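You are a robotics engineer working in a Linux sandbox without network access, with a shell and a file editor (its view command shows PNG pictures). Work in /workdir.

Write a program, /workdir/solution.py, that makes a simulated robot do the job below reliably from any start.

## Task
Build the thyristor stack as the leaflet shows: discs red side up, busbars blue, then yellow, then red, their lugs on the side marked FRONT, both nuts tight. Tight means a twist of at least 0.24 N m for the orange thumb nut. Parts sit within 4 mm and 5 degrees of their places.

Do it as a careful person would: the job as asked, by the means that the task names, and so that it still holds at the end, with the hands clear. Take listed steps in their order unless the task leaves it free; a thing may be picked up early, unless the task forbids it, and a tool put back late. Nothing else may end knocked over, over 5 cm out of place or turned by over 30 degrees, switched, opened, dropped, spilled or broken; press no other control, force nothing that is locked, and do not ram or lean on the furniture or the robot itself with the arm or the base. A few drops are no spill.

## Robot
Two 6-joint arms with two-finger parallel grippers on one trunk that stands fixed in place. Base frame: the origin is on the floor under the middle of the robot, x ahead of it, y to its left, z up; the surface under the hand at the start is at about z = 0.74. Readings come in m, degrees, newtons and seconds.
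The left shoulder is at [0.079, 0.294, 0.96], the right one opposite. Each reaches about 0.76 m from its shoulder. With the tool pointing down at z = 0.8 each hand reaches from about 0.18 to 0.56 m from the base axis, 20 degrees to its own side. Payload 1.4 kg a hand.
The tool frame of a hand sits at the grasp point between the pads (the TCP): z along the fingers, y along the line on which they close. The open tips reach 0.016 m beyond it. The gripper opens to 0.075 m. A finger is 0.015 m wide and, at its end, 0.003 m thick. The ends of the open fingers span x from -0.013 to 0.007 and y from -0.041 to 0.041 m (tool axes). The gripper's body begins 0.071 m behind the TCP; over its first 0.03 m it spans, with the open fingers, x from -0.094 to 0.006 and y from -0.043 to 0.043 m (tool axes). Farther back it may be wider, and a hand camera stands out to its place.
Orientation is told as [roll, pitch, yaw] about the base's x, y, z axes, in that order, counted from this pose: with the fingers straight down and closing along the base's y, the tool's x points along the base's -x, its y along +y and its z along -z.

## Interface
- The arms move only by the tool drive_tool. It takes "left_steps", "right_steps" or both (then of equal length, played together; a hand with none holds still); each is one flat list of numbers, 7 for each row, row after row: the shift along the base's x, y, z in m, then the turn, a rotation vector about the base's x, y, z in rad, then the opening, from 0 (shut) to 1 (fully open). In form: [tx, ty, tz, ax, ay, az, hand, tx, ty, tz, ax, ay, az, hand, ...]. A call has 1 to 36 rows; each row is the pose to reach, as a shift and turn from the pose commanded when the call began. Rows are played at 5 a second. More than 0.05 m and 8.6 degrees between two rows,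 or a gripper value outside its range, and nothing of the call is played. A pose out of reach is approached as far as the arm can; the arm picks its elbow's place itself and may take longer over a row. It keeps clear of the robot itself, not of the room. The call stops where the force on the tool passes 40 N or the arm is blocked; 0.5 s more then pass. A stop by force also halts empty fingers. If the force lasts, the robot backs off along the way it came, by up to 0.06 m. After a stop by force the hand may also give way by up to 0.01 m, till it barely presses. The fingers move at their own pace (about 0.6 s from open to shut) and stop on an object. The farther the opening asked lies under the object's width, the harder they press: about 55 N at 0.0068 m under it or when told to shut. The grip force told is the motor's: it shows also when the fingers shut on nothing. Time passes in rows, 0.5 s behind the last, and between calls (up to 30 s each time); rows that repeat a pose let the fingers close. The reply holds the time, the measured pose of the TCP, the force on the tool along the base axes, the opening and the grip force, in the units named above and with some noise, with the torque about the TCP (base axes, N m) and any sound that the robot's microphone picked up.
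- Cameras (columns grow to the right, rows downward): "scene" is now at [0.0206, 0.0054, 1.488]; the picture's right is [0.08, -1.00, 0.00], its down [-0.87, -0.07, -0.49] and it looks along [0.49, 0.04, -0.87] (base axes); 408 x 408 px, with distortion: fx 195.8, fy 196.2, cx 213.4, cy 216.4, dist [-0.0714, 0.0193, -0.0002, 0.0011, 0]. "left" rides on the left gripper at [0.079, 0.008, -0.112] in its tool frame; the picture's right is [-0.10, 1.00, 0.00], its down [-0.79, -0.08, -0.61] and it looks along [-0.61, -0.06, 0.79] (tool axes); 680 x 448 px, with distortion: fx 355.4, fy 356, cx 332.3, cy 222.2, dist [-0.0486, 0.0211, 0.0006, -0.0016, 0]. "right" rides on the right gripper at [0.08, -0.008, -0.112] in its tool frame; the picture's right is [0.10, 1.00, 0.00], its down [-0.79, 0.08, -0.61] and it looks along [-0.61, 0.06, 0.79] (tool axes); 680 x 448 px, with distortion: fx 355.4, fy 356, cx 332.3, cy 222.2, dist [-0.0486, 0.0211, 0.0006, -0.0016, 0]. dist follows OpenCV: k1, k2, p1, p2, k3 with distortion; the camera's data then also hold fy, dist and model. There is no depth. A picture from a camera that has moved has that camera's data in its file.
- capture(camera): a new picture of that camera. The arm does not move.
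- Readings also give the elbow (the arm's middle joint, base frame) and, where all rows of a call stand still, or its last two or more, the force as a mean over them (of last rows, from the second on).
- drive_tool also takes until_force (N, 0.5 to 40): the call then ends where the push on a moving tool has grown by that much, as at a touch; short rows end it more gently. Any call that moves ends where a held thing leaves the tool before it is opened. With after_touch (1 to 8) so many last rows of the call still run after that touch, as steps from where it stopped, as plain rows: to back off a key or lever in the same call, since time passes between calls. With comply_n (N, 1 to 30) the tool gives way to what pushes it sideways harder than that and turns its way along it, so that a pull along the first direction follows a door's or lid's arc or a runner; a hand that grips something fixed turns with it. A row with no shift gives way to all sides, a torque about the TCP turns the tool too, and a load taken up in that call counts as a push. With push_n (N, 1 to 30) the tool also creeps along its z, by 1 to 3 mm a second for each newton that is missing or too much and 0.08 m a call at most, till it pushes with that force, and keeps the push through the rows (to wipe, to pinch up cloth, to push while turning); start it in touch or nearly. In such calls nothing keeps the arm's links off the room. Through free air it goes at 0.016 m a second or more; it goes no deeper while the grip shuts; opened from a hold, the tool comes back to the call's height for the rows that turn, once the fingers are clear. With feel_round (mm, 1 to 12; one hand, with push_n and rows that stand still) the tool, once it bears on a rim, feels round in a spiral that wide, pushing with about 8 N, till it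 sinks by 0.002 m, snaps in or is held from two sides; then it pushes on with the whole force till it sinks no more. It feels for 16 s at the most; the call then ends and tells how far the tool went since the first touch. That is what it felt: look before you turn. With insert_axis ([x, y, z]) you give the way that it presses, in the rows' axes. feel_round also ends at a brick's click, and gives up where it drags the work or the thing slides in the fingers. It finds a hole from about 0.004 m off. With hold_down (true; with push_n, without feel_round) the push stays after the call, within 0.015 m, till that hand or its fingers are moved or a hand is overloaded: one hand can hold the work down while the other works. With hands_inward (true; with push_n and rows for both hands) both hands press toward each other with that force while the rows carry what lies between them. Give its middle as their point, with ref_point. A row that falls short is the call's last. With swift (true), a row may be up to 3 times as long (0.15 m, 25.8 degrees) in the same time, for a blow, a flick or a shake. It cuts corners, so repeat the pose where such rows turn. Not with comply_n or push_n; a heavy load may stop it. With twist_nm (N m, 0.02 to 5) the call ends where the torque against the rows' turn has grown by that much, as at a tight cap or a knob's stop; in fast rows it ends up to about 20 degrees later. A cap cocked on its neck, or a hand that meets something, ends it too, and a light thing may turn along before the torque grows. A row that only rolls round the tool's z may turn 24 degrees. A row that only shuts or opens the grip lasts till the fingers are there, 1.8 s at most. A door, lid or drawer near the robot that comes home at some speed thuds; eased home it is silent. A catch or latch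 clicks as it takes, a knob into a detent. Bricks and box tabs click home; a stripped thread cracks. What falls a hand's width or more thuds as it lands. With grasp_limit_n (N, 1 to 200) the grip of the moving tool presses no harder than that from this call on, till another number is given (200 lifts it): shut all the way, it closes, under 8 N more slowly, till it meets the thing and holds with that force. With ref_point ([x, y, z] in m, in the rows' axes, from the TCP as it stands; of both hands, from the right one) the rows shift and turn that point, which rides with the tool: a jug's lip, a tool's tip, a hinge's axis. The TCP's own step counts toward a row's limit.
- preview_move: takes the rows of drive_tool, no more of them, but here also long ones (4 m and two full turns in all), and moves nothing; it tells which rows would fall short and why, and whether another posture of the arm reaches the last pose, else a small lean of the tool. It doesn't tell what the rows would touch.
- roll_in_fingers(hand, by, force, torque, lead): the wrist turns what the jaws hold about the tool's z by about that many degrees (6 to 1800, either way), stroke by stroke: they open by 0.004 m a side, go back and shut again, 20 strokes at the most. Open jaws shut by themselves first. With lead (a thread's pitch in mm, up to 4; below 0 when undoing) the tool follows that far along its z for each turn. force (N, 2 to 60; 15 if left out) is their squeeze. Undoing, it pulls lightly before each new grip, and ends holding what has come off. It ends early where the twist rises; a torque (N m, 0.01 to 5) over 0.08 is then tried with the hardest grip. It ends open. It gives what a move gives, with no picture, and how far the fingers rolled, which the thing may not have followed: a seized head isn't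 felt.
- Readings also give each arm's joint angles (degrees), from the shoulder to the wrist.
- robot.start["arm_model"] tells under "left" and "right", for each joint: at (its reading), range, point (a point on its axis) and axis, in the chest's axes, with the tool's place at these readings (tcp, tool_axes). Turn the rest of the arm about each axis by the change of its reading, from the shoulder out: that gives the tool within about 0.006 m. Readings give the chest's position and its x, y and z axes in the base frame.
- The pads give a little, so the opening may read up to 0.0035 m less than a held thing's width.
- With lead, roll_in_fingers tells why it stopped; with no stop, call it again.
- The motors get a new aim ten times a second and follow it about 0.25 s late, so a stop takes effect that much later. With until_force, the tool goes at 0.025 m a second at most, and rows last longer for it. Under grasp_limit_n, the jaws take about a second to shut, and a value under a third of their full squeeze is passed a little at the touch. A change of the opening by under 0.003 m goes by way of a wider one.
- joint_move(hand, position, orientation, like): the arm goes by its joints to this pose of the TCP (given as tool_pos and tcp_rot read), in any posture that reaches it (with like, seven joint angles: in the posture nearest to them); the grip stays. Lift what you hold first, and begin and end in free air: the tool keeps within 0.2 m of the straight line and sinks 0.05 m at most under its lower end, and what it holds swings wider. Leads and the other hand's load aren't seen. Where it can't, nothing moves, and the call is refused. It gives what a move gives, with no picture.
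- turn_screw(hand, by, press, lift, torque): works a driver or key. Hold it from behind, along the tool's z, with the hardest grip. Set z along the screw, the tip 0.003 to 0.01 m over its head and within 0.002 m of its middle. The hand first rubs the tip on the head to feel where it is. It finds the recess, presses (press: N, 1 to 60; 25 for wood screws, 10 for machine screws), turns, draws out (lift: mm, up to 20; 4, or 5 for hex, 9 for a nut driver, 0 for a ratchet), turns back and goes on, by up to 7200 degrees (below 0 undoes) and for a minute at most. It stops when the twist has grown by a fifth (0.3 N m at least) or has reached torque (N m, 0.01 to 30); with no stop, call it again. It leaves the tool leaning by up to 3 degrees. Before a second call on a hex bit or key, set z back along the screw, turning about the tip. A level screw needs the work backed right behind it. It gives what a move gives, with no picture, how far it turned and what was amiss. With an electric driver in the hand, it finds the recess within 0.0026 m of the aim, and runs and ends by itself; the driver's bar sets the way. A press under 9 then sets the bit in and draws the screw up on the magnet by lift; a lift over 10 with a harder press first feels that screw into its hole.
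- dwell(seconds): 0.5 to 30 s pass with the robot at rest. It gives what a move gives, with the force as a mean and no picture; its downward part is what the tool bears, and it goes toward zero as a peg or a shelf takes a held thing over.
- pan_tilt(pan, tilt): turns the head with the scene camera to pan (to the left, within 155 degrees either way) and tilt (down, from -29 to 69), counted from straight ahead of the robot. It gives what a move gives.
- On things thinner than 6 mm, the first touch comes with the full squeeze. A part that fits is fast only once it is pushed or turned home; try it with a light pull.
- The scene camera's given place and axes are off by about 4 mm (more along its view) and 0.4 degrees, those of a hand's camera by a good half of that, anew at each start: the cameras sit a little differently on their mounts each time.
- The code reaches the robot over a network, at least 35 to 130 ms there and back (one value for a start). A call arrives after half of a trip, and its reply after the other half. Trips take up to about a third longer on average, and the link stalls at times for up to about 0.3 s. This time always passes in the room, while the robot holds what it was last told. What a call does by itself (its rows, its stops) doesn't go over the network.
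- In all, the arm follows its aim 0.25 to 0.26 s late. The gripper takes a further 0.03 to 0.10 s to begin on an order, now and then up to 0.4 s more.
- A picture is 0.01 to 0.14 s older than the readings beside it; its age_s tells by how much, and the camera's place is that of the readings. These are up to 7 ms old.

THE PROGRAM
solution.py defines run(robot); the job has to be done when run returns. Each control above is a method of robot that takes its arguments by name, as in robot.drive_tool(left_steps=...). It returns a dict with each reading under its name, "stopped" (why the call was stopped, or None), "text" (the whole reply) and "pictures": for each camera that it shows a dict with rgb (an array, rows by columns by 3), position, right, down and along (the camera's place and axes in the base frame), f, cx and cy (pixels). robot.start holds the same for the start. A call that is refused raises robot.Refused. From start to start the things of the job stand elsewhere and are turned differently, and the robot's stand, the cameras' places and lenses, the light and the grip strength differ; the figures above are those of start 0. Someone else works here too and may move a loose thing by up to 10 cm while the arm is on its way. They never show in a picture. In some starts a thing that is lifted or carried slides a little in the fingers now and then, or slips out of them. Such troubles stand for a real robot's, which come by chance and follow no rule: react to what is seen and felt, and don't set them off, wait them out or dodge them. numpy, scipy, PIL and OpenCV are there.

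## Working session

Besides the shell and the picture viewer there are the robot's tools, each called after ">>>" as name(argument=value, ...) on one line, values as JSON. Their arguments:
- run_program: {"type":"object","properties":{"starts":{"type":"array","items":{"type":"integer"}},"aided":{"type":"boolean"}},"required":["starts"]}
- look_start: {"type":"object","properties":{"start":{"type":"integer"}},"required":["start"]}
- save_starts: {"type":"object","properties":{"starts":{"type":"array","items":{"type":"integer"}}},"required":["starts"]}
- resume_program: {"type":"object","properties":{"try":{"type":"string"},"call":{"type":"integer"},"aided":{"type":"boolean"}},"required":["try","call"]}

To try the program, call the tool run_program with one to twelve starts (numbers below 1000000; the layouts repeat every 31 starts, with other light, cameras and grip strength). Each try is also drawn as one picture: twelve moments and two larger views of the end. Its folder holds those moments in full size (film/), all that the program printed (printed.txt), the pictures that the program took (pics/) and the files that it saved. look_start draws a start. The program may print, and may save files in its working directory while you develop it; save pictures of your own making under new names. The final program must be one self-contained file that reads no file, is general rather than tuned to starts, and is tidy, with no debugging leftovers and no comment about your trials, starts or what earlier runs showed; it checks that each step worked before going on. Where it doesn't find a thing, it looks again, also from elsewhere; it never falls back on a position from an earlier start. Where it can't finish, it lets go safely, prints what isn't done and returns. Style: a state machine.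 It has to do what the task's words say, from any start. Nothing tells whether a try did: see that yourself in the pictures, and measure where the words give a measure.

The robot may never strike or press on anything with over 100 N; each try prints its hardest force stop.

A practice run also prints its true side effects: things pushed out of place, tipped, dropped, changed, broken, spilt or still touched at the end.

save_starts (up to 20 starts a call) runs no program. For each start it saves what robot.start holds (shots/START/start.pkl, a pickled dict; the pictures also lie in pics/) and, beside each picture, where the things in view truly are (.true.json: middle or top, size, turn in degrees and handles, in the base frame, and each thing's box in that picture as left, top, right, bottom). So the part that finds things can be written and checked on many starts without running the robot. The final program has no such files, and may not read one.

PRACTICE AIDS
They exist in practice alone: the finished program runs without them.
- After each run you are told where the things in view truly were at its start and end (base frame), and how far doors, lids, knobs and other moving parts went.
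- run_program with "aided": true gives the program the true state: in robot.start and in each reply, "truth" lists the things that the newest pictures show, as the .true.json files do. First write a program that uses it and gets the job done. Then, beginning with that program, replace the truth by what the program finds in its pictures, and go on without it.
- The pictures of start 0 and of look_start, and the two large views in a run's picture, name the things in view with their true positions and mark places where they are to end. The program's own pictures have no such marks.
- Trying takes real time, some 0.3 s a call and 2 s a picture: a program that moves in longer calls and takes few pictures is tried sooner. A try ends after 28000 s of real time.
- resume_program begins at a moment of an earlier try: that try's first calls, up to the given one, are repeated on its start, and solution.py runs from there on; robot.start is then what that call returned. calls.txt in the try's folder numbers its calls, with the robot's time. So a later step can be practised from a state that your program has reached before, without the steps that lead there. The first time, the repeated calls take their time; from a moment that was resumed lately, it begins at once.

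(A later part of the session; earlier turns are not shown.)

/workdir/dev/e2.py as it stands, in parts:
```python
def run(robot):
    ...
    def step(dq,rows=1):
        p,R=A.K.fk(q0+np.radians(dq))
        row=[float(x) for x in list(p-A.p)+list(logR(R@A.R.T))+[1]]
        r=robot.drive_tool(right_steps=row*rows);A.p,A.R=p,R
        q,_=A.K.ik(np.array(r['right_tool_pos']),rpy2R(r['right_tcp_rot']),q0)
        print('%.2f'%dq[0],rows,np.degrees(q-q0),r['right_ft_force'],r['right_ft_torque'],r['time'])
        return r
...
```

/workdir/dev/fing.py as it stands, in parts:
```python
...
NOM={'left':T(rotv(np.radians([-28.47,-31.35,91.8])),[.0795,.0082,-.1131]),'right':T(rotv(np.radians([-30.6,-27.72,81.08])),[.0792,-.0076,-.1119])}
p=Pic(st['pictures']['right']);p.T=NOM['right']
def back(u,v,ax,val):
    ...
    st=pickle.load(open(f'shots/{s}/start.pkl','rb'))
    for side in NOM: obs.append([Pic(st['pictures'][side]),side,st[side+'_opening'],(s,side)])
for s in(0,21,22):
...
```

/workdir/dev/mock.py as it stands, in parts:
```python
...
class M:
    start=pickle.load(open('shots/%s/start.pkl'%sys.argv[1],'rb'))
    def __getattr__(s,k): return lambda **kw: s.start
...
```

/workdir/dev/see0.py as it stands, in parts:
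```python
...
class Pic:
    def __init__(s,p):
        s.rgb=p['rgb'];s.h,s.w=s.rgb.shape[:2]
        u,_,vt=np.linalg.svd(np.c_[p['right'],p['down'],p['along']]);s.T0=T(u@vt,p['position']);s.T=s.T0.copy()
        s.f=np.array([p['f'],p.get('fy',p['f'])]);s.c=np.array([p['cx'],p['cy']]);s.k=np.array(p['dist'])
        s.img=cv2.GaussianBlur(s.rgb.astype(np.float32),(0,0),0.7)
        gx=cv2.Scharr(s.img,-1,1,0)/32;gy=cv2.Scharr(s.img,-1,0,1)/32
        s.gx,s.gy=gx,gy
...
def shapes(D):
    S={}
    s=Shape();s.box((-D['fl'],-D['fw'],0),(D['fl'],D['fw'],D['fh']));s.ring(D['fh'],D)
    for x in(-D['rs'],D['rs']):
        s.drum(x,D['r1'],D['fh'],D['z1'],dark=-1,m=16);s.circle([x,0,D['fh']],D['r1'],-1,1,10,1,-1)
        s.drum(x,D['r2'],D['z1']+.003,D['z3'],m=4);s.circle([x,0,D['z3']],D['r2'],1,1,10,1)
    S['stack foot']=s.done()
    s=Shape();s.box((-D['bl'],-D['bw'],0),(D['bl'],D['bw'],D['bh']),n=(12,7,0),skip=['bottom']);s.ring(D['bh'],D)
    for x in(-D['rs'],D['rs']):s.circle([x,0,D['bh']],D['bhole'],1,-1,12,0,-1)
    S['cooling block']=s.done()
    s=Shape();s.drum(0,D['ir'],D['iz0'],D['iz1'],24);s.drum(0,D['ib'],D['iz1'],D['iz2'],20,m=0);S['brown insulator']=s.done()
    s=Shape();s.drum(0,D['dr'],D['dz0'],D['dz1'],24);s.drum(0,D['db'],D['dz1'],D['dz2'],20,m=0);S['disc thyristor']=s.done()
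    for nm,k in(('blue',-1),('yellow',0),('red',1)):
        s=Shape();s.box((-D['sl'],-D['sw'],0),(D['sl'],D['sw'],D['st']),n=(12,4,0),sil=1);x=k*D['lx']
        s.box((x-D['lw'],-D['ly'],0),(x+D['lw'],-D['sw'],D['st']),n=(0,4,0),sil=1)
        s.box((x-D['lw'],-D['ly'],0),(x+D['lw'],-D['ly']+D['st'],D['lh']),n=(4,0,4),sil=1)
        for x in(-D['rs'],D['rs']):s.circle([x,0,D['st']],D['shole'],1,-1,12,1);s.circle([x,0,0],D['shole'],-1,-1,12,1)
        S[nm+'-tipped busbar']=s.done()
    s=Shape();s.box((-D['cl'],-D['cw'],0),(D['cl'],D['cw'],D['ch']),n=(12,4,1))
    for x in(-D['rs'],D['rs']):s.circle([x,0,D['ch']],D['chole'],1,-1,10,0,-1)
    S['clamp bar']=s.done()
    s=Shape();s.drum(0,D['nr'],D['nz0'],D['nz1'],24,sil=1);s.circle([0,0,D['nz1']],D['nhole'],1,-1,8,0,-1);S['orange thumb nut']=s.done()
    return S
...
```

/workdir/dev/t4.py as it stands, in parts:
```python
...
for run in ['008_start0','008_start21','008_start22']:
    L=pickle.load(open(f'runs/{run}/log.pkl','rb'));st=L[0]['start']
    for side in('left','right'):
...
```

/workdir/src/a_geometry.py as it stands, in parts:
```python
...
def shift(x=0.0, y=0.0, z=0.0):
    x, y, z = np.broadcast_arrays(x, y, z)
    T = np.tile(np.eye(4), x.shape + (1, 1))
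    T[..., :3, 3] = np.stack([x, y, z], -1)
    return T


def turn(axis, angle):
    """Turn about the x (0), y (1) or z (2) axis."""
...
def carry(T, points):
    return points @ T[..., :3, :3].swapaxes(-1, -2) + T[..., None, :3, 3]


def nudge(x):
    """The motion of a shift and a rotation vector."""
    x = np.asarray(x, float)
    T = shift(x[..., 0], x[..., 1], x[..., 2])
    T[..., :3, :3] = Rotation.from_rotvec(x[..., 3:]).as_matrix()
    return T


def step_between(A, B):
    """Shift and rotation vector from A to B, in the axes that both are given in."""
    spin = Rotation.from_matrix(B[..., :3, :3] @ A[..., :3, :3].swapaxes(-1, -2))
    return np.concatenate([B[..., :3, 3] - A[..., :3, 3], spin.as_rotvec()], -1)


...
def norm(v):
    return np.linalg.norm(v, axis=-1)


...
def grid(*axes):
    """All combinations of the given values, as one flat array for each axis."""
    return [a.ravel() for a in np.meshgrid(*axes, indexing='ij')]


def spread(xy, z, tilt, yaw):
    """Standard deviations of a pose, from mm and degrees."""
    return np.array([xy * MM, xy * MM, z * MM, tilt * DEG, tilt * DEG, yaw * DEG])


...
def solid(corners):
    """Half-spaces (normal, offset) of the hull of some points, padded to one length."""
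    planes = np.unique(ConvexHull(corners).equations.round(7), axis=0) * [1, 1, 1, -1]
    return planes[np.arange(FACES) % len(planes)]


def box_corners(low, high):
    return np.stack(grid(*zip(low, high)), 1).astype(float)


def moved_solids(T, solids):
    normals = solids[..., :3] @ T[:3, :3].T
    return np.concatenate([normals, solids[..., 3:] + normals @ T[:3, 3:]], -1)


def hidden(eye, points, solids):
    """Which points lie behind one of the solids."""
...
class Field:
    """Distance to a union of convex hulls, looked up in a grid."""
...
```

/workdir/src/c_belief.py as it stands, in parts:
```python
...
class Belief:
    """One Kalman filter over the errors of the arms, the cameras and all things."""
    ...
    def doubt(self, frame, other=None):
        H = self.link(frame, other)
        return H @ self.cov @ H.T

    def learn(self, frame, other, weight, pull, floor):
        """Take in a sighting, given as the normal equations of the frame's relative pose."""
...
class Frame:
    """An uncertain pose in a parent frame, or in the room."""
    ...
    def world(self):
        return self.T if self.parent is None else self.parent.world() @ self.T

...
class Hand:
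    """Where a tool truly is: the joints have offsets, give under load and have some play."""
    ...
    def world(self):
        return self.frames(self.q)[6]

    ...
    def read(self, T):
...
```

View /workdir/m.png

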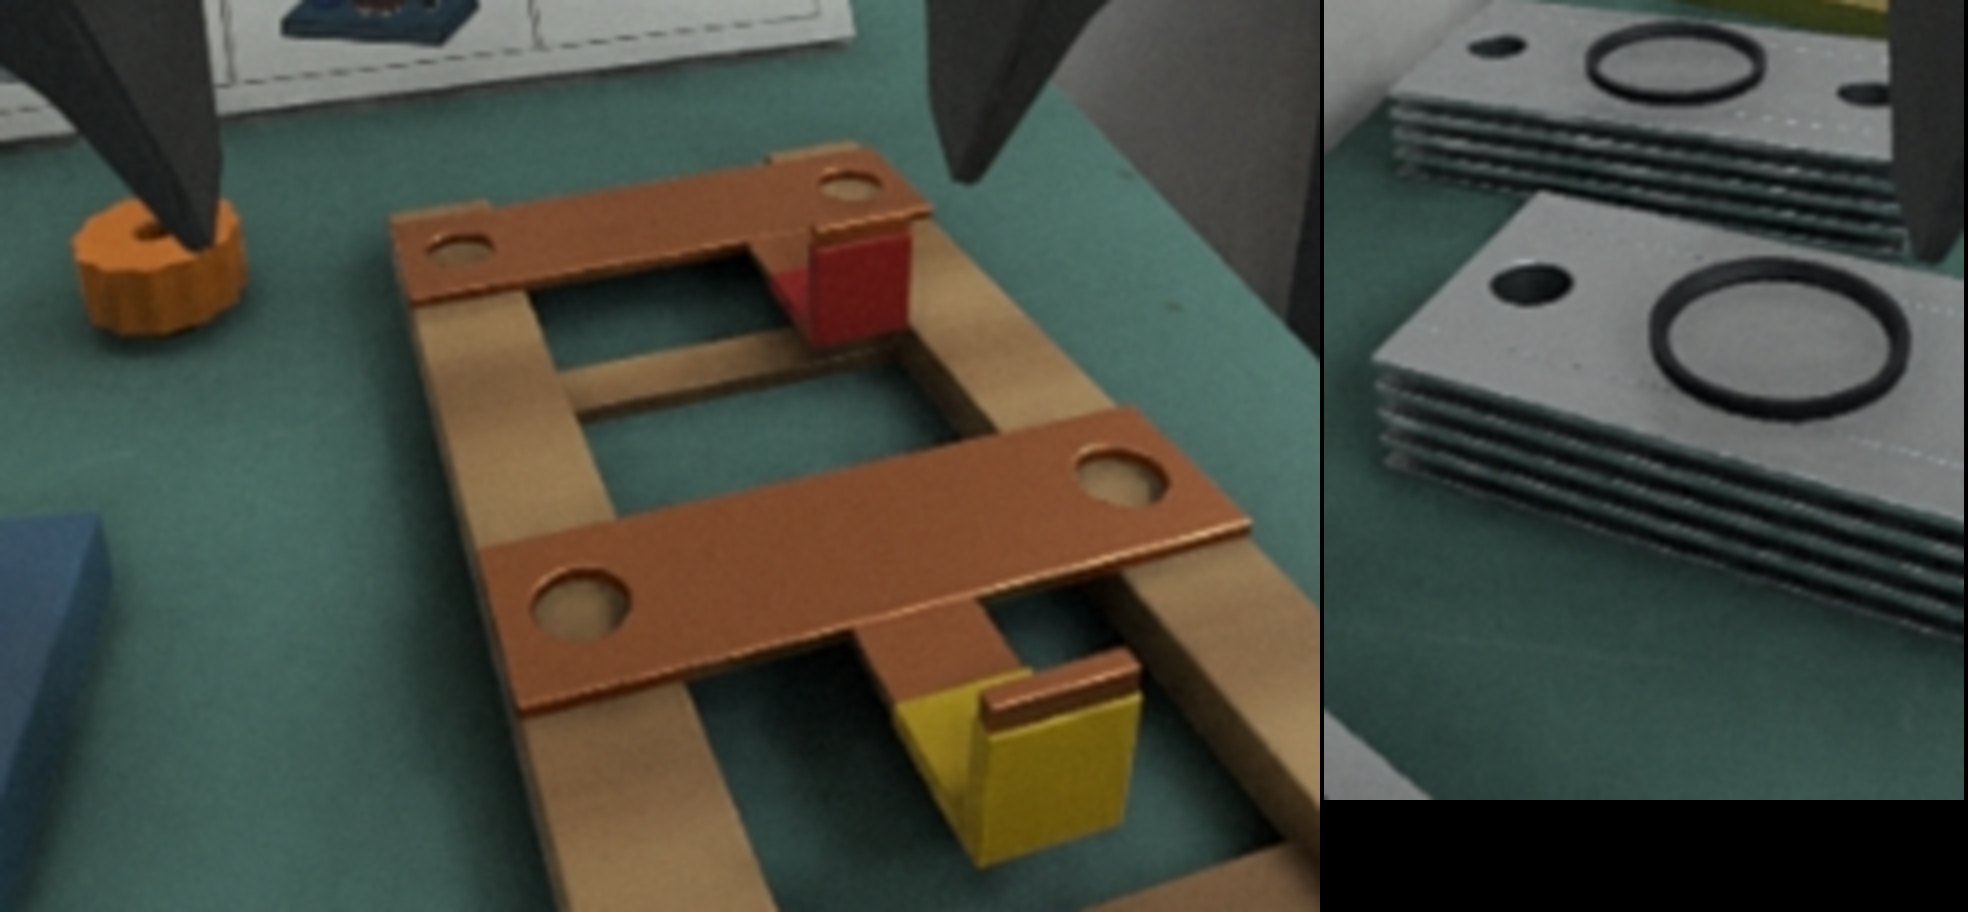

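View /workdir/m2.png

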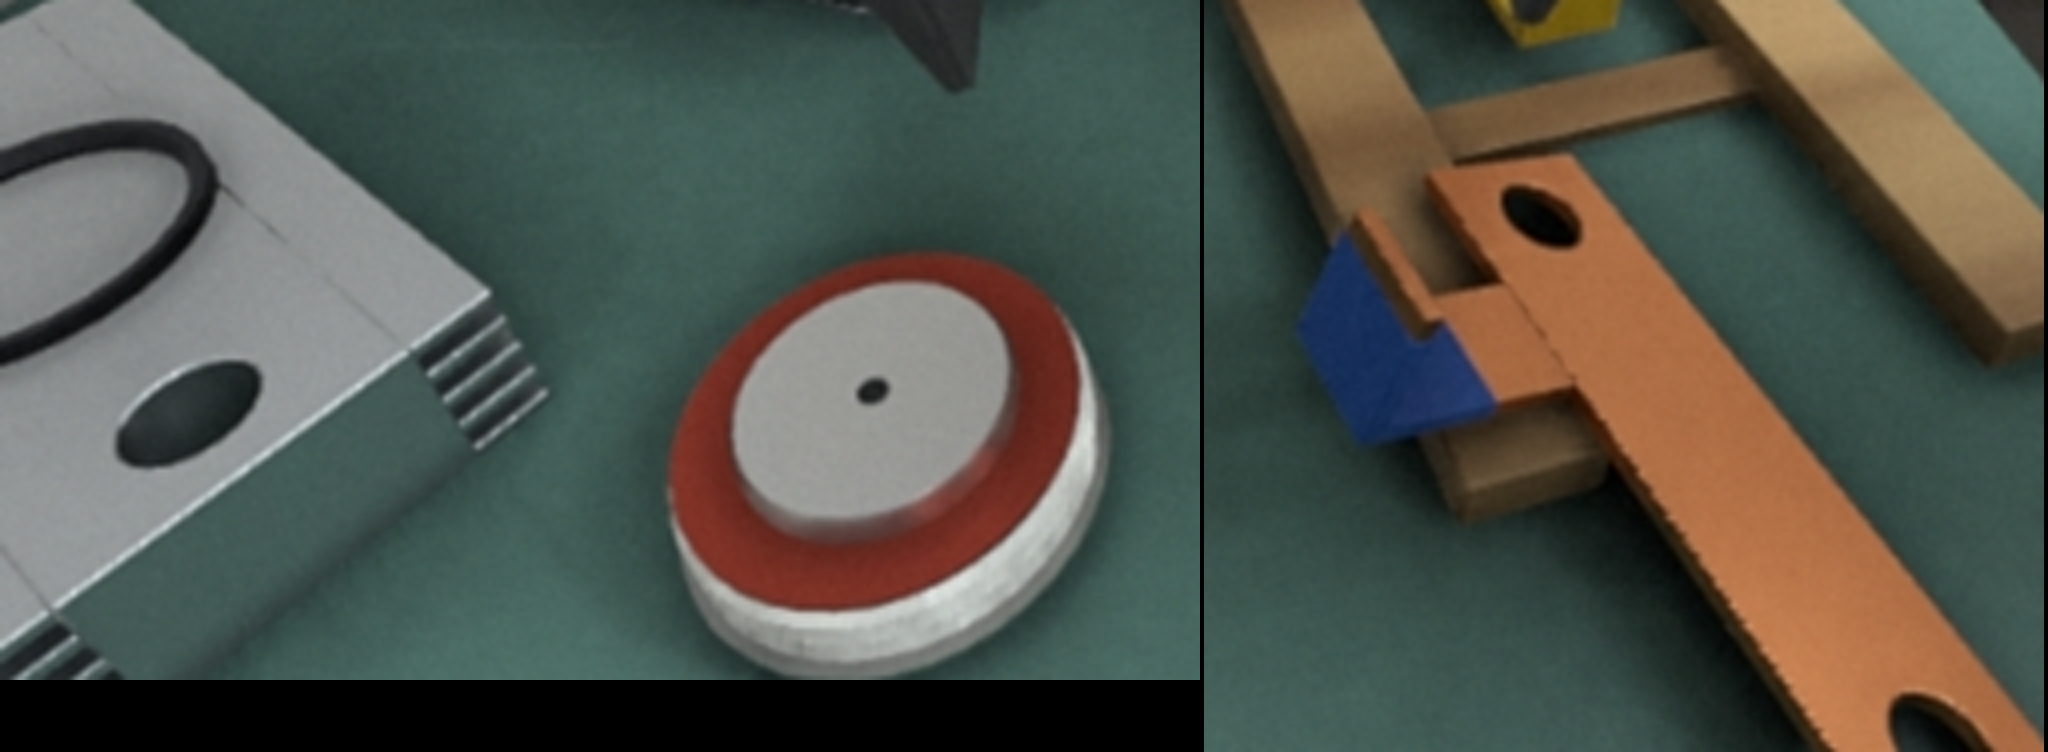

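```bash
cd /workdir; cat > src/b_shapes.py <<'EOF'
# ---------------------------------------------------------------- the parts, drawn in mm

ROD_X, ROD_TOP = 42 * MM, 188 * MM


def around(count):
    a = (np.arange(count) + 0.5) * 2 * np.pi / count
    return np.c_[np.cos(a), np.sin(a), 0 * a]


def spaced(low, high, gap):
    return np.linspace(low, high, int(np.ceil((high - low) / gap)) + 1)


class Shape:
    """Edges and coloured spots to see a thing by; hulls and skin points to keep clear of it."""

    def __init__(self, name, height, symmetry, weight):
        self.name, self.height, self.symmetry, self.weight = name, height * MM, symmetry, weight
        self.edges, self.drums, self.spots, self.hulls, self.skin = [], [], [], [], []

    def edge(self, point, along, first, second, dark, outline_only):
        self.edges.append(np.r_[np.multiply(point, MM), along, first, second, dark, outline_only])

    def circle(self, x, z, radius, up, out, count, outline_only=False, dark=0):
        for e in around(count):
            self.edge([x, 0, z] + radius * e, np.cross(EZ, e), up * EZ, out * e, dark * e, outline_only)

    def box(self, low, high, counts=(0, 0, 0), outline_only=False):
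        ends, axes = np.array([low, high], float), np.eye(3)
        self.hulls.append(box_corners(low, high) * MM)
        points = np.stack(grid(*[spaced(a, b, 5) for a, b in zip(low, high)]), 1)
        self.skin.append(points[(points[:, None] == ends).any((1, 2))] * MM)
        for k, count in enumerate(counts):
            i, j = (k + 1) % 3, (k + 2) % 3
            for a, b, t in zip(*grid([0, 1], [0, 1], (np.arange(count) + 0.5) / max(count, 1))):
                point = np.zeros(3)
                point[[i, j, k]] = ends[a, i], ends[b, j], low[k] + t * (high[k] - low[k])
                self.edge(point, axes[k], axes[i] * (2 * a - 1), axes[j] * (2 * b - 1), 0 * EZ, outline_only)

    def drum(self, x, radius, low, high, sides=0, dark=0):
        rims = [[x, 0, z] + radius * around(12) for z in (low, high)]
        self.hulls.append(np.vstack(rims) * MM)
        self.skin += [([x, 0, z] + radius * around(int(radius * 1.3) + 2)) * MM for z in spaced(low, high, 5)]
        self.skin += [([x, 0, high] + r * around(int(r) + 1)) * MM for r in spaced(0, radius, 6)]
        for t in (np.arange(sides) + 0.5) / max(sides, 1):
            self.drums.append([x * MM, 0, (low + t * (high - low)) * MM, radius * MM, dark])

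    def ring(self, z):
        for radius, out in ((19.4, 1), (17.0, -1)):
            self.circle(0, z + 3, radius, 1, out, 18, True, -out)
            self.circle(0, z, radius, -1, out, 18, True, -out)
        self.skin.append((18.5 * around(24) + [0, 0, z + 3]) * MM)

    def holes(self, low, high, radius, dark):
        for x in (-42, 42):
            self.circle(x, high, radius, 1, -1, 10, not dark, -dark)
            self.circle(x, low, radius, -1, -1, 10, not dark, -dark)

    def paint(self, colour, points, normal=EZ):
        points = np.stack(grid(*points), 1) if isinstance(points, tuple) else points
        self.spots.append(np.c_[points * MM, np.broadcast_to(normal, points.shape),
                                np.full(len(points), list(COLOURS).index(colour))])

    def finish(self):
        self.edges, self.drums = np.array(self.edges), np.array(self.drums).reshape(-1, 5)
        self.spots, self.skin = np.vstack(self.spots), np.vstack(self.skin)
        self.solids = np.array([solid(hull) for hull in self.hulls])
        self.corners = np.vstack(self.hulls)
        self.middle = (self.corners.min(0) + self.corners.max(0)) / 2
        self.radius = norm(self.corners - self.middle).max()
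        self.field = Field(self.hulls, 1.5 * MM)
        return self

    def outline(self, eye):
        """Edge points that face an eye: their places, their directions and their darker sides."""
        E = self.edges
        view = eye - E[:, :3]
        view /= norm(view)[:, None]
        a, b = (view * E[:, 6:9]).sum(1), (view * E[:, 9:12]).sum(1)
        sharp = np.where(E[:, 12:15].any(1), a > 0.15, (a > 0) | (b > 0))
        found = [E[np.where(E[:, 15] > 0, (a > 0) ^ (b > 0), sharp)][:, [0, 1, 2, 3, 4, 5, 12, 13, 14]]]
        centre, radius, dark = self.drums[:, :3], self.drums[:, 3:4], self.drums[:, 4:]
        toward = (eye - centre) * [1, 1, 0]
        cosine = np.minimum(radius / norm(toward)[:, None], 0.99)
        toward /= norm(toward)[:, None]
        for side in (1, -1):
            out = toward * cosine + side * np.cross(EZ, toward) * np.sqrt(1 - cosine ** 2)
            found.append(np.c_[centre + radius * out, 0 * out + EZ, out * dark])
        return np.vstack(found)


def foot_shape():
    s = Shape('foot', 15.5, 2 * np.pi, 12.0)
    s.box((-65, -37.5, 0), (65, 37.5, 15.5), (12, 7, 1))
    s.ring(15.5)
    for x in (-42, 42):
        s.drum(x, 5.1, 15.5, 162, sides=20, dark=-1)
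        s.drum(x, 3.8, 165, 187, sides=4)
        s.circle(x, 15.5, 5.1, -1, 1, 10, True, -1)
        s.paint('black', ([x], [0], spaced(40, 150, 12)), 0 * EZ)
    s.paint('slate', (spaced(-59, 59, 17), [-31, -22, 22, 31], [15.5]))
    return s.finish()


def rest_shape():
    s = Shape('busbar rest', 10, np.pi, 1.0)
    for x in (-44, 44):
        s.box((x - 10, -125, 0), (x + 10, 125, 10), (2, 24, 0))
        s.paint('wood', ([x - 6, x + 6], spaced(-120, 120, 16), [10]))
    for y in (-45, 45):
        s.box((-34, y - 6, 0), (34, y + 6, 4))
    return s.finish()


def block_shape():
    s = Shape('cooling block', 22, np.pi, 2.5)
    s.box((-55, -28, 0), (55, 28, 22), (12, 7, 0))
    s.ring(22)
    s.holes(0, 22, 6.5, 1)
    s.paint('grey', (spaced(-50, 50, 20), [-23, 23], [22]))
    s.paint('grey', ([-50, -28, 0, 28, 50], [-10, 10], [22]))
    s.paint('black', 18.2 * around(6) + 24 * EZ)
    s.paint('grey', (spaced(-50, 50, 20), [-23, -11, 11, 23], [0]), -EZ)
    return s.finish()


def insulator_shape():
    s = Shape('insulator', 18, 0, 0.4)
    s.drum(0, 20.9, 4.3, 13.5, sides=3)
    s.drum(0, 15.5, 0, 18)
    for up, body, boss in ((1, 13.5, 18), (-1, 4.3, 0)):
        s.circle(0, body, 20.8, up, 1, 24, up < 0)
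        s.circle(0, boss, 15.5, up, 1, 20, up < 0)
        s.paint('brown', np.vstack([18 * around(10) + body * EZ, 8 * around(5) + boss * EZ]), up * EZ)
    s.paint('brown', 21 * around(10) + 9 * EZ, around(10))
    return s.finish()


def disc_shape():
    s = Shape('disc', 20, 0, 1.2)
    s.drum(0, 23.5, 6, 16, sides=3)
    s.drum(0, 25, 4, 6)
    s.drum(0, 15.5, 0, 20)
    s.circle(0, 16, 23.4, 1, 1, 24)
    s.circle(0, 4, 25, -1, 1, 24, True)
    for up, boss in ((1, 20), (-1, 0)):
        s.circle(0, boss, 15.5, up, 1, 20, up < 0)
        s.paint('grey', 9 * around(7) + boss * EZ, up * EZ)
    s.paint('red', 20.5 * around(14) + 16 * EZ)
    s.paint('grey', 20.5 * around(14) + 4 * EZ, -EZ)
    s.paint('grey', 23.5 * around(10) + 11 * EZ, around(10))
    return s.finish()


def busbar_shape(colour, x):
    s = Shape(colour + ' busbar', 3, 2 * np.pi, 1.0)
    s.lug = x * MM
    s.box((-53.7, -14.4, 0), (53.7, 14.4, 3), (12, 4, 0), True)
    s.box((x - 9, -50, 0), (x + 9, -14.4, 3), (0, 4, 0), True)
    s.box((x - 9, -50, 0), (x + 9, -46.5, 24), (4, 0, 4), True)
    s.holes(0, 3, 7.1, 0)
    for z, up in ((3, EZ), (0, -EZ)):
        s.paint('copper', (spaced(-49, 49, 14), [-10, 10], [z]), up)
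        s.paint('copper', ([x], [-20, -26], [z]), up)
        s.paint(colour, ([x - 5, x + 5], [-42, -36], [z]), up)
    for y, out in ((-50, -EY), (-46.5, EY)):
        s.paint(colour, ([x - 5, x + 5], [y], [6, 15]), out)
    return s.finish()


def bar_shape():
    s = Shape('clamp bar', 10, np.pi, 2.5)
    s.box((-58, -15, 0), (58, 15, 10), (12, 4, 1))
    s.holes(0, 10, 4.5, 1)
    for z, up in ((10, EZ), (0, -EZ)):
        s.paint('brass', (spaced(-53, 53, 12), [-10, 10], [z]), up)
    for side in (-1, 1):
        s.paint('brass', (spaced(-50, 50, 25), [15 * side], [5]), side * EY)
    return s.finish()


def nut_shape():
    s = Shape('thumb nut', 20, 0, 0.2)
    s.drum(0, 15.7, 6, 20, sides=4)
    s.drum(0, 8, 0, 6)
    s.circle(0, 20, 15.6, 1, 1, 24, True)
    s.circle(0, 6, 15.6, -1, 1, 24, True)
    s.circle(0, 20, 4.1, 1, -1, 8, False, -1)
    for z, up in ((20, EZ), (6, -EZ)):
        s.paint('orange', 12 * around(10) + z * EZ, up)
    s.paint('orange', 15 * around(10) + 13 * EZ, around(10))
    return s.finish()


# ---------------------------------------------------------------- the gripper, drawn in mm

FULL_OPENING = 0.075
FINGER_OUTLINE = np.array([[9.0, 16.6, -41.1], [7.2, 7.0, -13.5], [6.3, 2.7, 15.4], [5.0, 0.4, 15.9],
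                           [-6.1, -0.1, 14.1], [-31.6, 0.6, -17.1]]) * MM
CAMERA_MIDDLE = np.array([0.087, 0, -0.122])


def slices(*rows):
    """A piece of a finger from its cuts: (z, far x, near x, thickness)."""
    return np.vstack([box_corners((far, 0, z), (near, thick, z)) for z, far, near, thick in rows]) * MM


class Gripper:
    FINGER = [slices((16, -5, 6, 3), (-13, -29, 7, 7)), slices((-13, -29, 7, 7), (-45, -58, 8, 19)),
              slices((-45, -58, 8, 19), (-60, -94, 8, 25), (-72, -94, 8, 25))]

    def __init__(self, side):
        camera = shift(*CAMERA_MIDDLE + 0.008 * side * EY) @ turn(2, 5.8 * side * DEG) @ turn(1, -38 * DEG)
        self.body = [box_corners((-94, -44, -101), (6, 44, -68)) * MM,
                     np.vstack([[-44, 0, z] + 33 * around(12) for z in (-101, -190)]) * MM,
                     carry(camera, box_corners((-13.5,) * 3, (13.5,) * 3) * MM),
                     carry(camera, box_corners((-5,) * 3, (5,) * 3) * MM)]
        self.body[3] = np.vstack([self.body[3], box_corners((-20, -5, -133), (-20, 5, -117)) * MM])
        self.finger_field, self.body_field = Field(self.FINGER, MM), Field(self.body, 2 * MM)
        self.finger_solids = np.array([solid(hull) for hull in self.FINGER])
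        self.body_solids = np.array([solid(hull) for hull in self.body])

    def corners(self, opening):
        finger = np.unique(np.vstack(self.FINGER), axis=0) + opening / 2 * EY
        return np.vstack([finger, finger * [1, -1, 1]]), np.vstack(self.body[:3])

    def solids(self, opening, own_eye):
        finger = moved_solids(shift(y=opening / 2), self.finger_solids)
        out = np.concatenate([finger, finger * [1, -1, 1, 1], self.body_solids[:2 if own_eye else 4]])
        return out + [0, 0, 0, (1.5 if own_eye else 4) * MM]


EOF
cat > src/d_vision.py <<'EOF'
# ---------------------------------------------------------------- pictures

def camera_pose(picture):
    u, _, vt = np.linalg.svd(np.c_[picture['right'], picture['down'], picture['along']])
    T = shift(*picture['position'])
    T[:3, :3] = u @ vt
    return T


def sample(image, uv):
    flat = uv.reshape(-1, uv.shape[-2], 2).astype(np.float32)
    values = np.concatenate([cv2.remap(image, part, None, cv2.INTER_LINEAR, borderMode=cv2.BORDER_REPLICATE)
                             for part in np.array_split(flat, len(flat) // 30000 + 1)])
    return values.reshape(uv.shape[:-1] + image.shape[2:])


class Picture:
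    def __init__(self, data, camera):
        self.camera, self.rgb = camera, np.asarray(data['rgb'], np.float32)
        self.size = np.array(self.rgb.shape[1::-1])
        self.focal = np.array([data['f'], data.get('fy', data['f'])])
        self.centre = np.array([data['cx'], data['cy']])
        self.lens = np.array(data.get('dist', np.zeros(5)), float)
        self.smooth = cv2.GaussianBlur(self.rgb, (0, 0), 0.7)
        level = np.median(self.smooth, (0, 1)) + 15
        image = self.smooth * (90 / np.sqrt(level * level.mean())).astype(np.float32)
        self.gx, self.gy = cv2.Scharr(image, -1, 1, 0) / 32, cv2.Scharr(image, -1, 0, 1) / 32

    def project(self, points):
        """Pixels of points that are given in the camera's axes."""
        depth = np.maximum(points[..., 2], 1e-3)
        x, y = points[..., 0] / depth, points[..., 1] / depth
        r = np.minimum(x * x + y * y, 2.5)
        k1, k2, p1, p2 = self.lens[:4]
        g = 1 + k1 * r + k2 * r * r
        return np.stack([x * g + 2 * p1 * x * y + p2 * (r + 2 * x * x),
                         y * g + p1 * (r + 2 * y * y) + 2 * p2 * x * y], -1) * self.focal + self.centre

    def shows(self, points, blockers):
        uv = self.project(points)
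        ok = (uv > 3).all(1) & (uv < self.size - 4).all(1) & (points[:, 2] > 0.03)
        ok[ok] = ~hidden(np.zeros(3), points[ok], blockers)
        return ok

    def across(self, points, along, dark):
        """Pixels of edge points, the normals of the edges there, and which way is darker."""
        uv = self.project(points)
        tangent = self.project(points + 1e-4 * along) - uv
        normal = tangent[..., ::-1] * [-1, 1] / (norm(tangent)[..., None] + 1e-12)
        return uv, normal, np.sign(((self.project(points + 1e-4 * dark) - uv) * normal).sum(-1))

    def edge_offsets(self, uv, normal, darker, span):
        """How far along each normal the likeliest edge lies, and whether there is one."""
        steps = np.arange(-span, span + 0.01, 0.5)
        line = uv[:, None] + steps[:, None] * normal[:, None]
        gx, gy = sample(self.gx, line), sample(self.gy, line)
        nx, ny = normal[:, 0, None, None], normal[:, 1, None, None]
        slope = gx * nx + gy * ny
        strength = norm(slope)
        peak = np.zeros(strength.shape, bool)
        peak[:, 1:-1] = (strength[:, 1:-1] >= strength[:, :-2]) & (strength[:, 1:-1] > strength[:, 2:])
        peak &= (norm(gy * nx - gx * ny) < 0.6 * strength) & (strength > 2) & (darker[:, None] * slope.sum(2) <= 0)
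        score = peak * np.sqrt(np.minimum(strength, 14)) * np.exp(-(steps / span) ** 2)
        rows, best = np.arange(len(uv)), score.argmax(1)
        found, best = score[rows, best] > 0, np.clip(best, 1, len(steps) - 2)
        a, b, c = (strength[rows, best + k] for k in (-1, 0, 1))
        return found * (steps[best] + 0.25 * (a - c) / np.minimum(a - 2 * b + c, -1e-6)), found


class Fit:
    """A shape laid onto the edges of a picture, starting from a guess."""

    def __init__(self, picture, shape, expected, doubt, blockers, guess=None, spans=(5, 4, 3, 2.5, 2)):
        self.share, self.count, self.surprise, self.T = 0.0, 0, np.inf, expected
        prior = np.linalg.inv(doubt + np.diag(spread(0.1, 0.1, 0.1, 0.1) ** 2))
        x = np.zeros(6) if guess is None else step_between(np.eye(4), inv(expected) @ guess)
        for round_, span in enumerate(spans):
            T = expected @ nudge(x)
            if round_ % 2 == 0:
                edges = shape.outline(inv(T)[:3, 3])
                solids = np.concatenate([blockers, moved_solids(T, shape.solids)])
                edges = edges[picture.shows(carry(T, edges[:, :3]), solids)]
            if len(edges) < 8:
                return
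            points, R = carry(T, edges[:, :3]), T[:3, :3]
            uv, normal, darker = picture.across(points, edges[:, 3:6] @ R.T, edges[:, 6:] @ R.T)
            offset, found = picture.edge_offsets(uv, normal, darker, span)
            slope = ((picture.project(points + 1e-5 * R.T[:, None]) - uv) * normal).sum(2).T / 1e-5
            J, dx = np.c_[slope, np.cross(edges[:, :3], slope)], np.zeros(6)
            for scale in (0.6, 0.45, 0.35, 0.35):
                w = found / (1 + ((offset - J @ dx) / (scale * span)) ** 2) ** 2 / 0.6 ** 2
                self.weight = (J.T * w) @ J
                self.pull = self.weight @ x + (J.T * w) @ offset
                dx = np.linalg.solve(self.weight + prior, self.pull) - x
            x = x + dx
        self.matched = found & (abs(offset - J @ dx) < 1)
        self.T, self.edges, self.surprise = expected @ nudge(x), edges, x @ prior @ x
        self.share, self.count = self.matched.mean(), len(edges)


class Fingers:
    """The outline of the open fingers, as their own camera sees it."""

    solids = np.zeros((0, FACES, 4))

    def __init__(self, opening):
        rows = []
        for a, b, count in zip(FINGER_OUTLINE, FINGER_OUTLINE[1:], (8, 10, 2, 5, 12)):
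            inward = np.array([-0.004, 0.003, -0.008]) - (a + b) / 2
            for t in np.arange(1, count + 1) / (count + 1):
                rows.append(np.r_[a + t * (b - a) + opening / 2 * EY, (b - a) / norm(b - a), inward / norm(inward)])
        self.rows = np.vstack([rows, np.array(rows) * np.tile([1, -1, 1], 3)])

    def outline(self, eye):
        return self.rows


EOF
cat > dev/lib.py <<'EOF'
import glob,pickle,json,time,sys
COLOURS={k:0 for k in 'mat grey copper blue yellow red orange brown brass wood black slate'.split()}
exec('\n'.join(open(f).read() for f in sorted(glob.glob('/workdir/src/[a-y]_*.py'))))
exec(open('/workdir/dev/dbg.py').read())
EOF
cat > dev/dbg.py <<'EOF'
np.set_printoptions(precision=2,suppress=True,linewidth=200)
U=np.array([1e3]*3+[1/DEG]*3)
def truth_pose(t):
    T=turn(2,t['yaw']*DEG);T[:3,3]=np.array(t['centre'])-T[:3,:3]@[0,-.0178 if 'tipped' in t['name'] else 0,0];T[2,3]=t['foot_top_z'][0];return T
def truth_name(t):
    n=t['name']
    return n.replace('-tipped','') if 'tipped' in n else {'stack foot':'foot','brown insulator':'insulator','disc thyristor':'disc','orange thumb nut':'thumb nut'}.get(n,n)
def canvas(pic,sc=2): return cv2.resize(np.clip(pic.rgb,0,255).astype(np.uint8)[:,:,::-1],None,fx=sc,fy=sc,interpolation=cv2.INTER_CUBIC)
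def dots(im,uv,col,sc=2,r=13):
    for u in uv:
        if abs(u).max()<5000: cv2.circle(im,tuple(np.int32(((u+.5)*sc-.5)*16)),r,col,-1,16,4)
def draw_fit(im,pic,f,sc=2):
    if f.count:
        uv=pic.project(carry(f.T,f.edges[:,:3]));dots(im,uv[f.matched],(0,255,0),sc);dots(im,uv[~f.matched],(255,0,255),sc)
EOF
cat > dev/t6.py <<'EOF'
exec(open('/workdir/dev/lib.py').read())
t=time.time()
S={s.name:s for s in[foot_shape(),rest_shape(),block_shape(),insulator_shape(),disc_shape(),bar_shape(),nut_shape(),busbar_shape('blue',-22),busbar_shape('yellow',0),busbar_shape('red',22)]}
G={'left':Gripper(1),'right':Gripper(-1)};print('build',time.time()-t)
def read_pose(r,side):
    T=shift(*r[side+'_tool_pos']);T[:3,:3]=Rotation.from_euler('xyz',r[side+'_tcp_rot'],degrees=True).as_matrix();return T@DOWN
for run in sys.argv[1:]:
    log=pickle.load(open(f'runs/{run}/log.pkl','rb'));st=pickle.load(open('shots/%s/start.pkl'%run.split('start')[1],'rb'))
    B=Belief();H={};C={};M0={}
    for side,y in(('left',.3),('right',-.3)):
        H[side]=Hand(B,shift(.0598,y,.9599));M0[side]=inv(read_pose(st,side))@camera_pose(st['pictures'][side])
        C[side]=Frame(B,M0[side].copy(),spread(1.5,3.5,.2,.2),H[side])
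        pic=Picture(st['pictures'][side],C[side]);E=inv(C[side].T);D=B.doubt(H[side],C[side]);rng=np.random.default_rng(0)
        fs=[Fit(pic,Fingers(.075),E,D,Fingers.solids,E@nudge(rng.multivariate_normal(np.zeros(6),D)*(k>0)),(12,8,5,3,2,2)) for k in range(6)]
        f=max(fs,key=lambda f:f.share);B.learn(H[side],C[side],f.weight,f.pull,spread(.15,.15,.1,.1))
        print(side,'fingers',[round(f.share,2) for f in fs],step_between(np.eye(4),inv(M0[side])@C[side].T)*U)
    tr={}
    for d in log:
        for t in d['truth'] or []:
            if truth_name(t) in S and t['tilt']==0 and not any(np.linalg.norm(np.subtract(t['centre'],u['centre']))<.02 and u['name']==t['name'] for u in tr.values()): tr[len(tr)]=t
    TH=[]
    for t in tr.values():
        f=Frame(B,truth_pose(t),spread(3,.2,.15,3 if S[truth_name(t)].symmetry else .01));f.shape=S[truth_name(t)];f.t=t;TH.append(f)
    TH.sort(key=lambda f:-f.shape.radius if f.shape.name!='busbar rest' else 0)
    ims=[];t0=time.time()
    for i,d in enumerate(log[1:45]):
        side=d['side'];H[side].read(camera_pose(d['pic'])@inv(M0[side]));pic=Picture(d['pic'],C[side]);im=canvas(pic);o=[]
        before=C[side].world()
        for th in TH:
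            V=inv(C[side].world());bl=np.concatenate([moved_solids(V@H[side].world(),G[side].solids(d[side+'_opening'],True))]+[moved_solids(V@u.world(),u.shape.solids) for u in TH if u is not th])
            E=V@th.world();D=B.doubt(th,C[side]);big=np.sqrt(np.trace(D[:3,:3]))>.007
            fs=[Fit(pic,th.shape,E,D,bl,E@nudge(rng.multivariate_normal(np.zeros(6),D)*(k>0)),(12,9,6,4,3,2,2) if big else(7,5,3,2,2)) for k in range(25 if big else 1)]
            f=max(fs,key=lambda f:f.share*f.count**.5);draw_fit(im,pic,f)
            if f.count>20:
                ok=f.share>.5 and f.surprise<30;o.append('%s%s%.2f/%.0f'%(th.shape.name[:4],':' if ok else '!',f.share,f.surprise))
                if ok:B.learn(th,C[side],f.weight,f.pull,spread(.2,.2,.2,.2))
        if i%22<4 or i%22>19:print(i,step_between(before,C[side].world())*U,*o)
        ims.append(im[::-1,::-1])
    print('time',time.time()-t0)
    for side in H:print(side,H[side].error[:6]/DEG,H[side].error[6:12]/DEG,step_between(H[side].place,H[side].base.T)*U)
    for th in TH:print(th.shape.name,step_between(truth_pose(th.t),th.T)*U)
    cv2.imwrite('m.png',np.vstack([np.hstack([ims[a][300:],ims[b][300:]]) for a,b in((5,8),(25,30))]))
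EOF
python dev/t6.py 008_start0
```

```text
build 2.4256393909454346
left fingers [np.float64(0.46), np.float64(0.86), np.float64(0.42), np.float64(0.86), np.float64(0.46), np.float64(0.45)] [-5.01  0.38  2.65 -0.06 -0.17  0.17]
right fingers [np.float64(0.78), np.float64(0.78), np.float64(0.78), np.float64(0.78), np.float64(0.78), np.float64(0.78)] [-0.77 -1.56 -1.2   0.06  0.   -0.04]
0 [-1.82  3.4   2.06 -1.48 -0.86 -1.31] foot:0.91/1 yell:0.70/2 red :0.83/2 cool:0.92/0 cool:0.75/1 cool:0.81/1 clam:0.87/2 disc:0.84/0 insu:0.71/0 insu:0.79/1 thum!0.41/0 busb:0.75/1
1 [-1.1  -4.02  4.38  0.42 -0.19  0.19] foot!0.45/1 yell!0.34/1 red !0.48/1 cool!0.36/3 clam!0.32/0 insu!0.30/0 insu!0.40/1 thum!0.50/0 thum!0.47/0 busb:0.53/11
2 [-0.57  0.5  -1.48  0.35  0.19  0.57] foot!0.90/35 yell:0.51/6 cool!0.27/1 cool!0.22/1 clam!0.33/1 disc!0.40/0 insu!0.33/2 insu!0.43/2 thum:0.97/7 thum:0.97/2 busb:0.61/19
3 [ 3.76  1.94 -5.74 -0.33  0.69 -0.04] foot:0.96/16 yell:0.89/7 red :0.80/0 cool:0.98/3 cool:0.91/16 clam:1.00/3 insu:0.80/1 insu:0.79/1 thum:1.00/9 busb:0.74/2
20 [ 0.35  0.37  0.01  0.12 -0.11 -0.1 ] foot:0.96/0 yell:0.61/2 red :0.69/0 cool:0.87/1 cool:0.89/0 clam:0.94/0 insu:0.83/0 insu:0.84/0 thum:0.79/0 thum:0.95/0 busb:0.80/0
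21 [-0.14 -0.11  0.12 -0.11  0.02  0.  ] foot:0.90/2 yell:0.92/0 red :0.66/0 cool:0.95/0 cool:0.88/0 clam:0.97/1 insu:0.79/0 insu:0.79/0 thum:0.93/0 thum:0.95/0 busb:0.73/0
22 [-2.56 -0.7   0.31  1.56 -1.77  0.52] foot:0.88/1 cool:0.92/16 cool:0.84/0 cool:0.77/7 clam:0.97/4 disc:0.68/0 disc:0.75/1 insu:0.85/0 insu:0.93/1 thum:1.00/1 thum:1.00/2 busb!0.48/2
23 [-0.17  3.    2.22  0.41 -0.03  0.13] foot:0.93/12 red :0.81/8 cool:0.83/1 cool:0.89/1 cool:0.84/0 clam:0.87/0 disc:0.75/0 disc:0.88/1 insu:0.77/0 insu:0.89/1 thum:0.97/0 thum:1.00/0
24 [-0.91  1.35 -1.08  0.18 -0.04 -0.05] foot:0.95/9 red :0.91/4 cool:0.91/2 cool:0.88/3 cool:0.89/4 clam:0.90/1 disc:0.74/1 insu:0.84/0 thum:0.83/1 thum:0.95/0
25 [-0.02  0.39  0.13  0.06 -0.09 -0.18] foot:0.90/3 cool:0.81/1 cool:0.85/1 cool:0.86/0 clam:0.96/0 disc:0.77/0 disc:0.79/2 insu:0.87/0 insu:0.87/1 thum:0.95/0 thum:0.97/0 busb!0.45/2
42 [ 0.04  0.23  0.08  0.03 -0.01  0.04] foot:0.87/3 yell:0.82/0 red :0.81/2 cool:0.88/0 cool:0.73/0 cool:0.60/1 clam:0.90/0 disc:0.76/0 insu:0.80/0 insu:0.68/0 thum:1.00/0 thum:0.97/0 busb:0.56/1
43 [-0.04  0.21  0.21  0.1  -0.    0.03] foot:0.88/2 red :0.90/1 cool:0.92/0 cool:0.96/0 cool:0.86/0 clam:0.94/0 disc:0.68/0 disc:0.91/0 insu:0.95/0 insu:0.89/0 thum:0.97/0 thum:0.97/0 busb:0.54/0
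time 6.318884611129761
left [ 0.52 -0.46  1.21 -2.15 -1.62  0.43] [ 0.    0.03 -0.04  0.31 -0.32  0.  ] [-3.42  1.93  2.36 -0.21 -0.25  0.02]
right [ 0.08 -0.9   0.21 -2.09  1.08  0.01] [0.   0.05 0.01 0.36 0.53 0.  ] [-6.06 -3.71  0.42  0.02 -0.04  0.  ]
foot [2.01 0.13 0.02 0.07 0.   0.05]
yellow busbar [ 0.35 -0.86  0.53  0.31 -0.33 -0.25]
red busbar [ 1.49 -0.    0.34  0.19 -0.03 -0.08]
cooling block [ 1.1   1.19  0.12  0.42 -0.05 -0.03]
cooling block [ 1.77  0.74 -0.04 -0.07 -0.38  0.59]
cooling block [ 2.04  0.54 -0.3  -0.18 -0.5   0.57]
clamp bar [ 1.64  0.98 -0.5  -0.12 -0.12  0.09]
disc [ 0.84  0.81  0.03  0.09 -0.13  0.  ]
disc [ 0.59  0.4   0.14 -0.01 -0.02  0.  ]
insulator [ 1.45  0.71  0.02  0.08 -0.29  0.  ]
insulator [ 1.17 -0.05  0.11  0.08 -0.11  0.  ]
thumb nut [ 2.1   0.33 -0.13  0.08 -0.1   0.  ]
thumb nut [ 1.69  0.28 -0.02  0.02 -0.11  0.  ]
busbar rest [ 1.21 -0.75 -0.31 -0.04 -0.04 -0.05]
```

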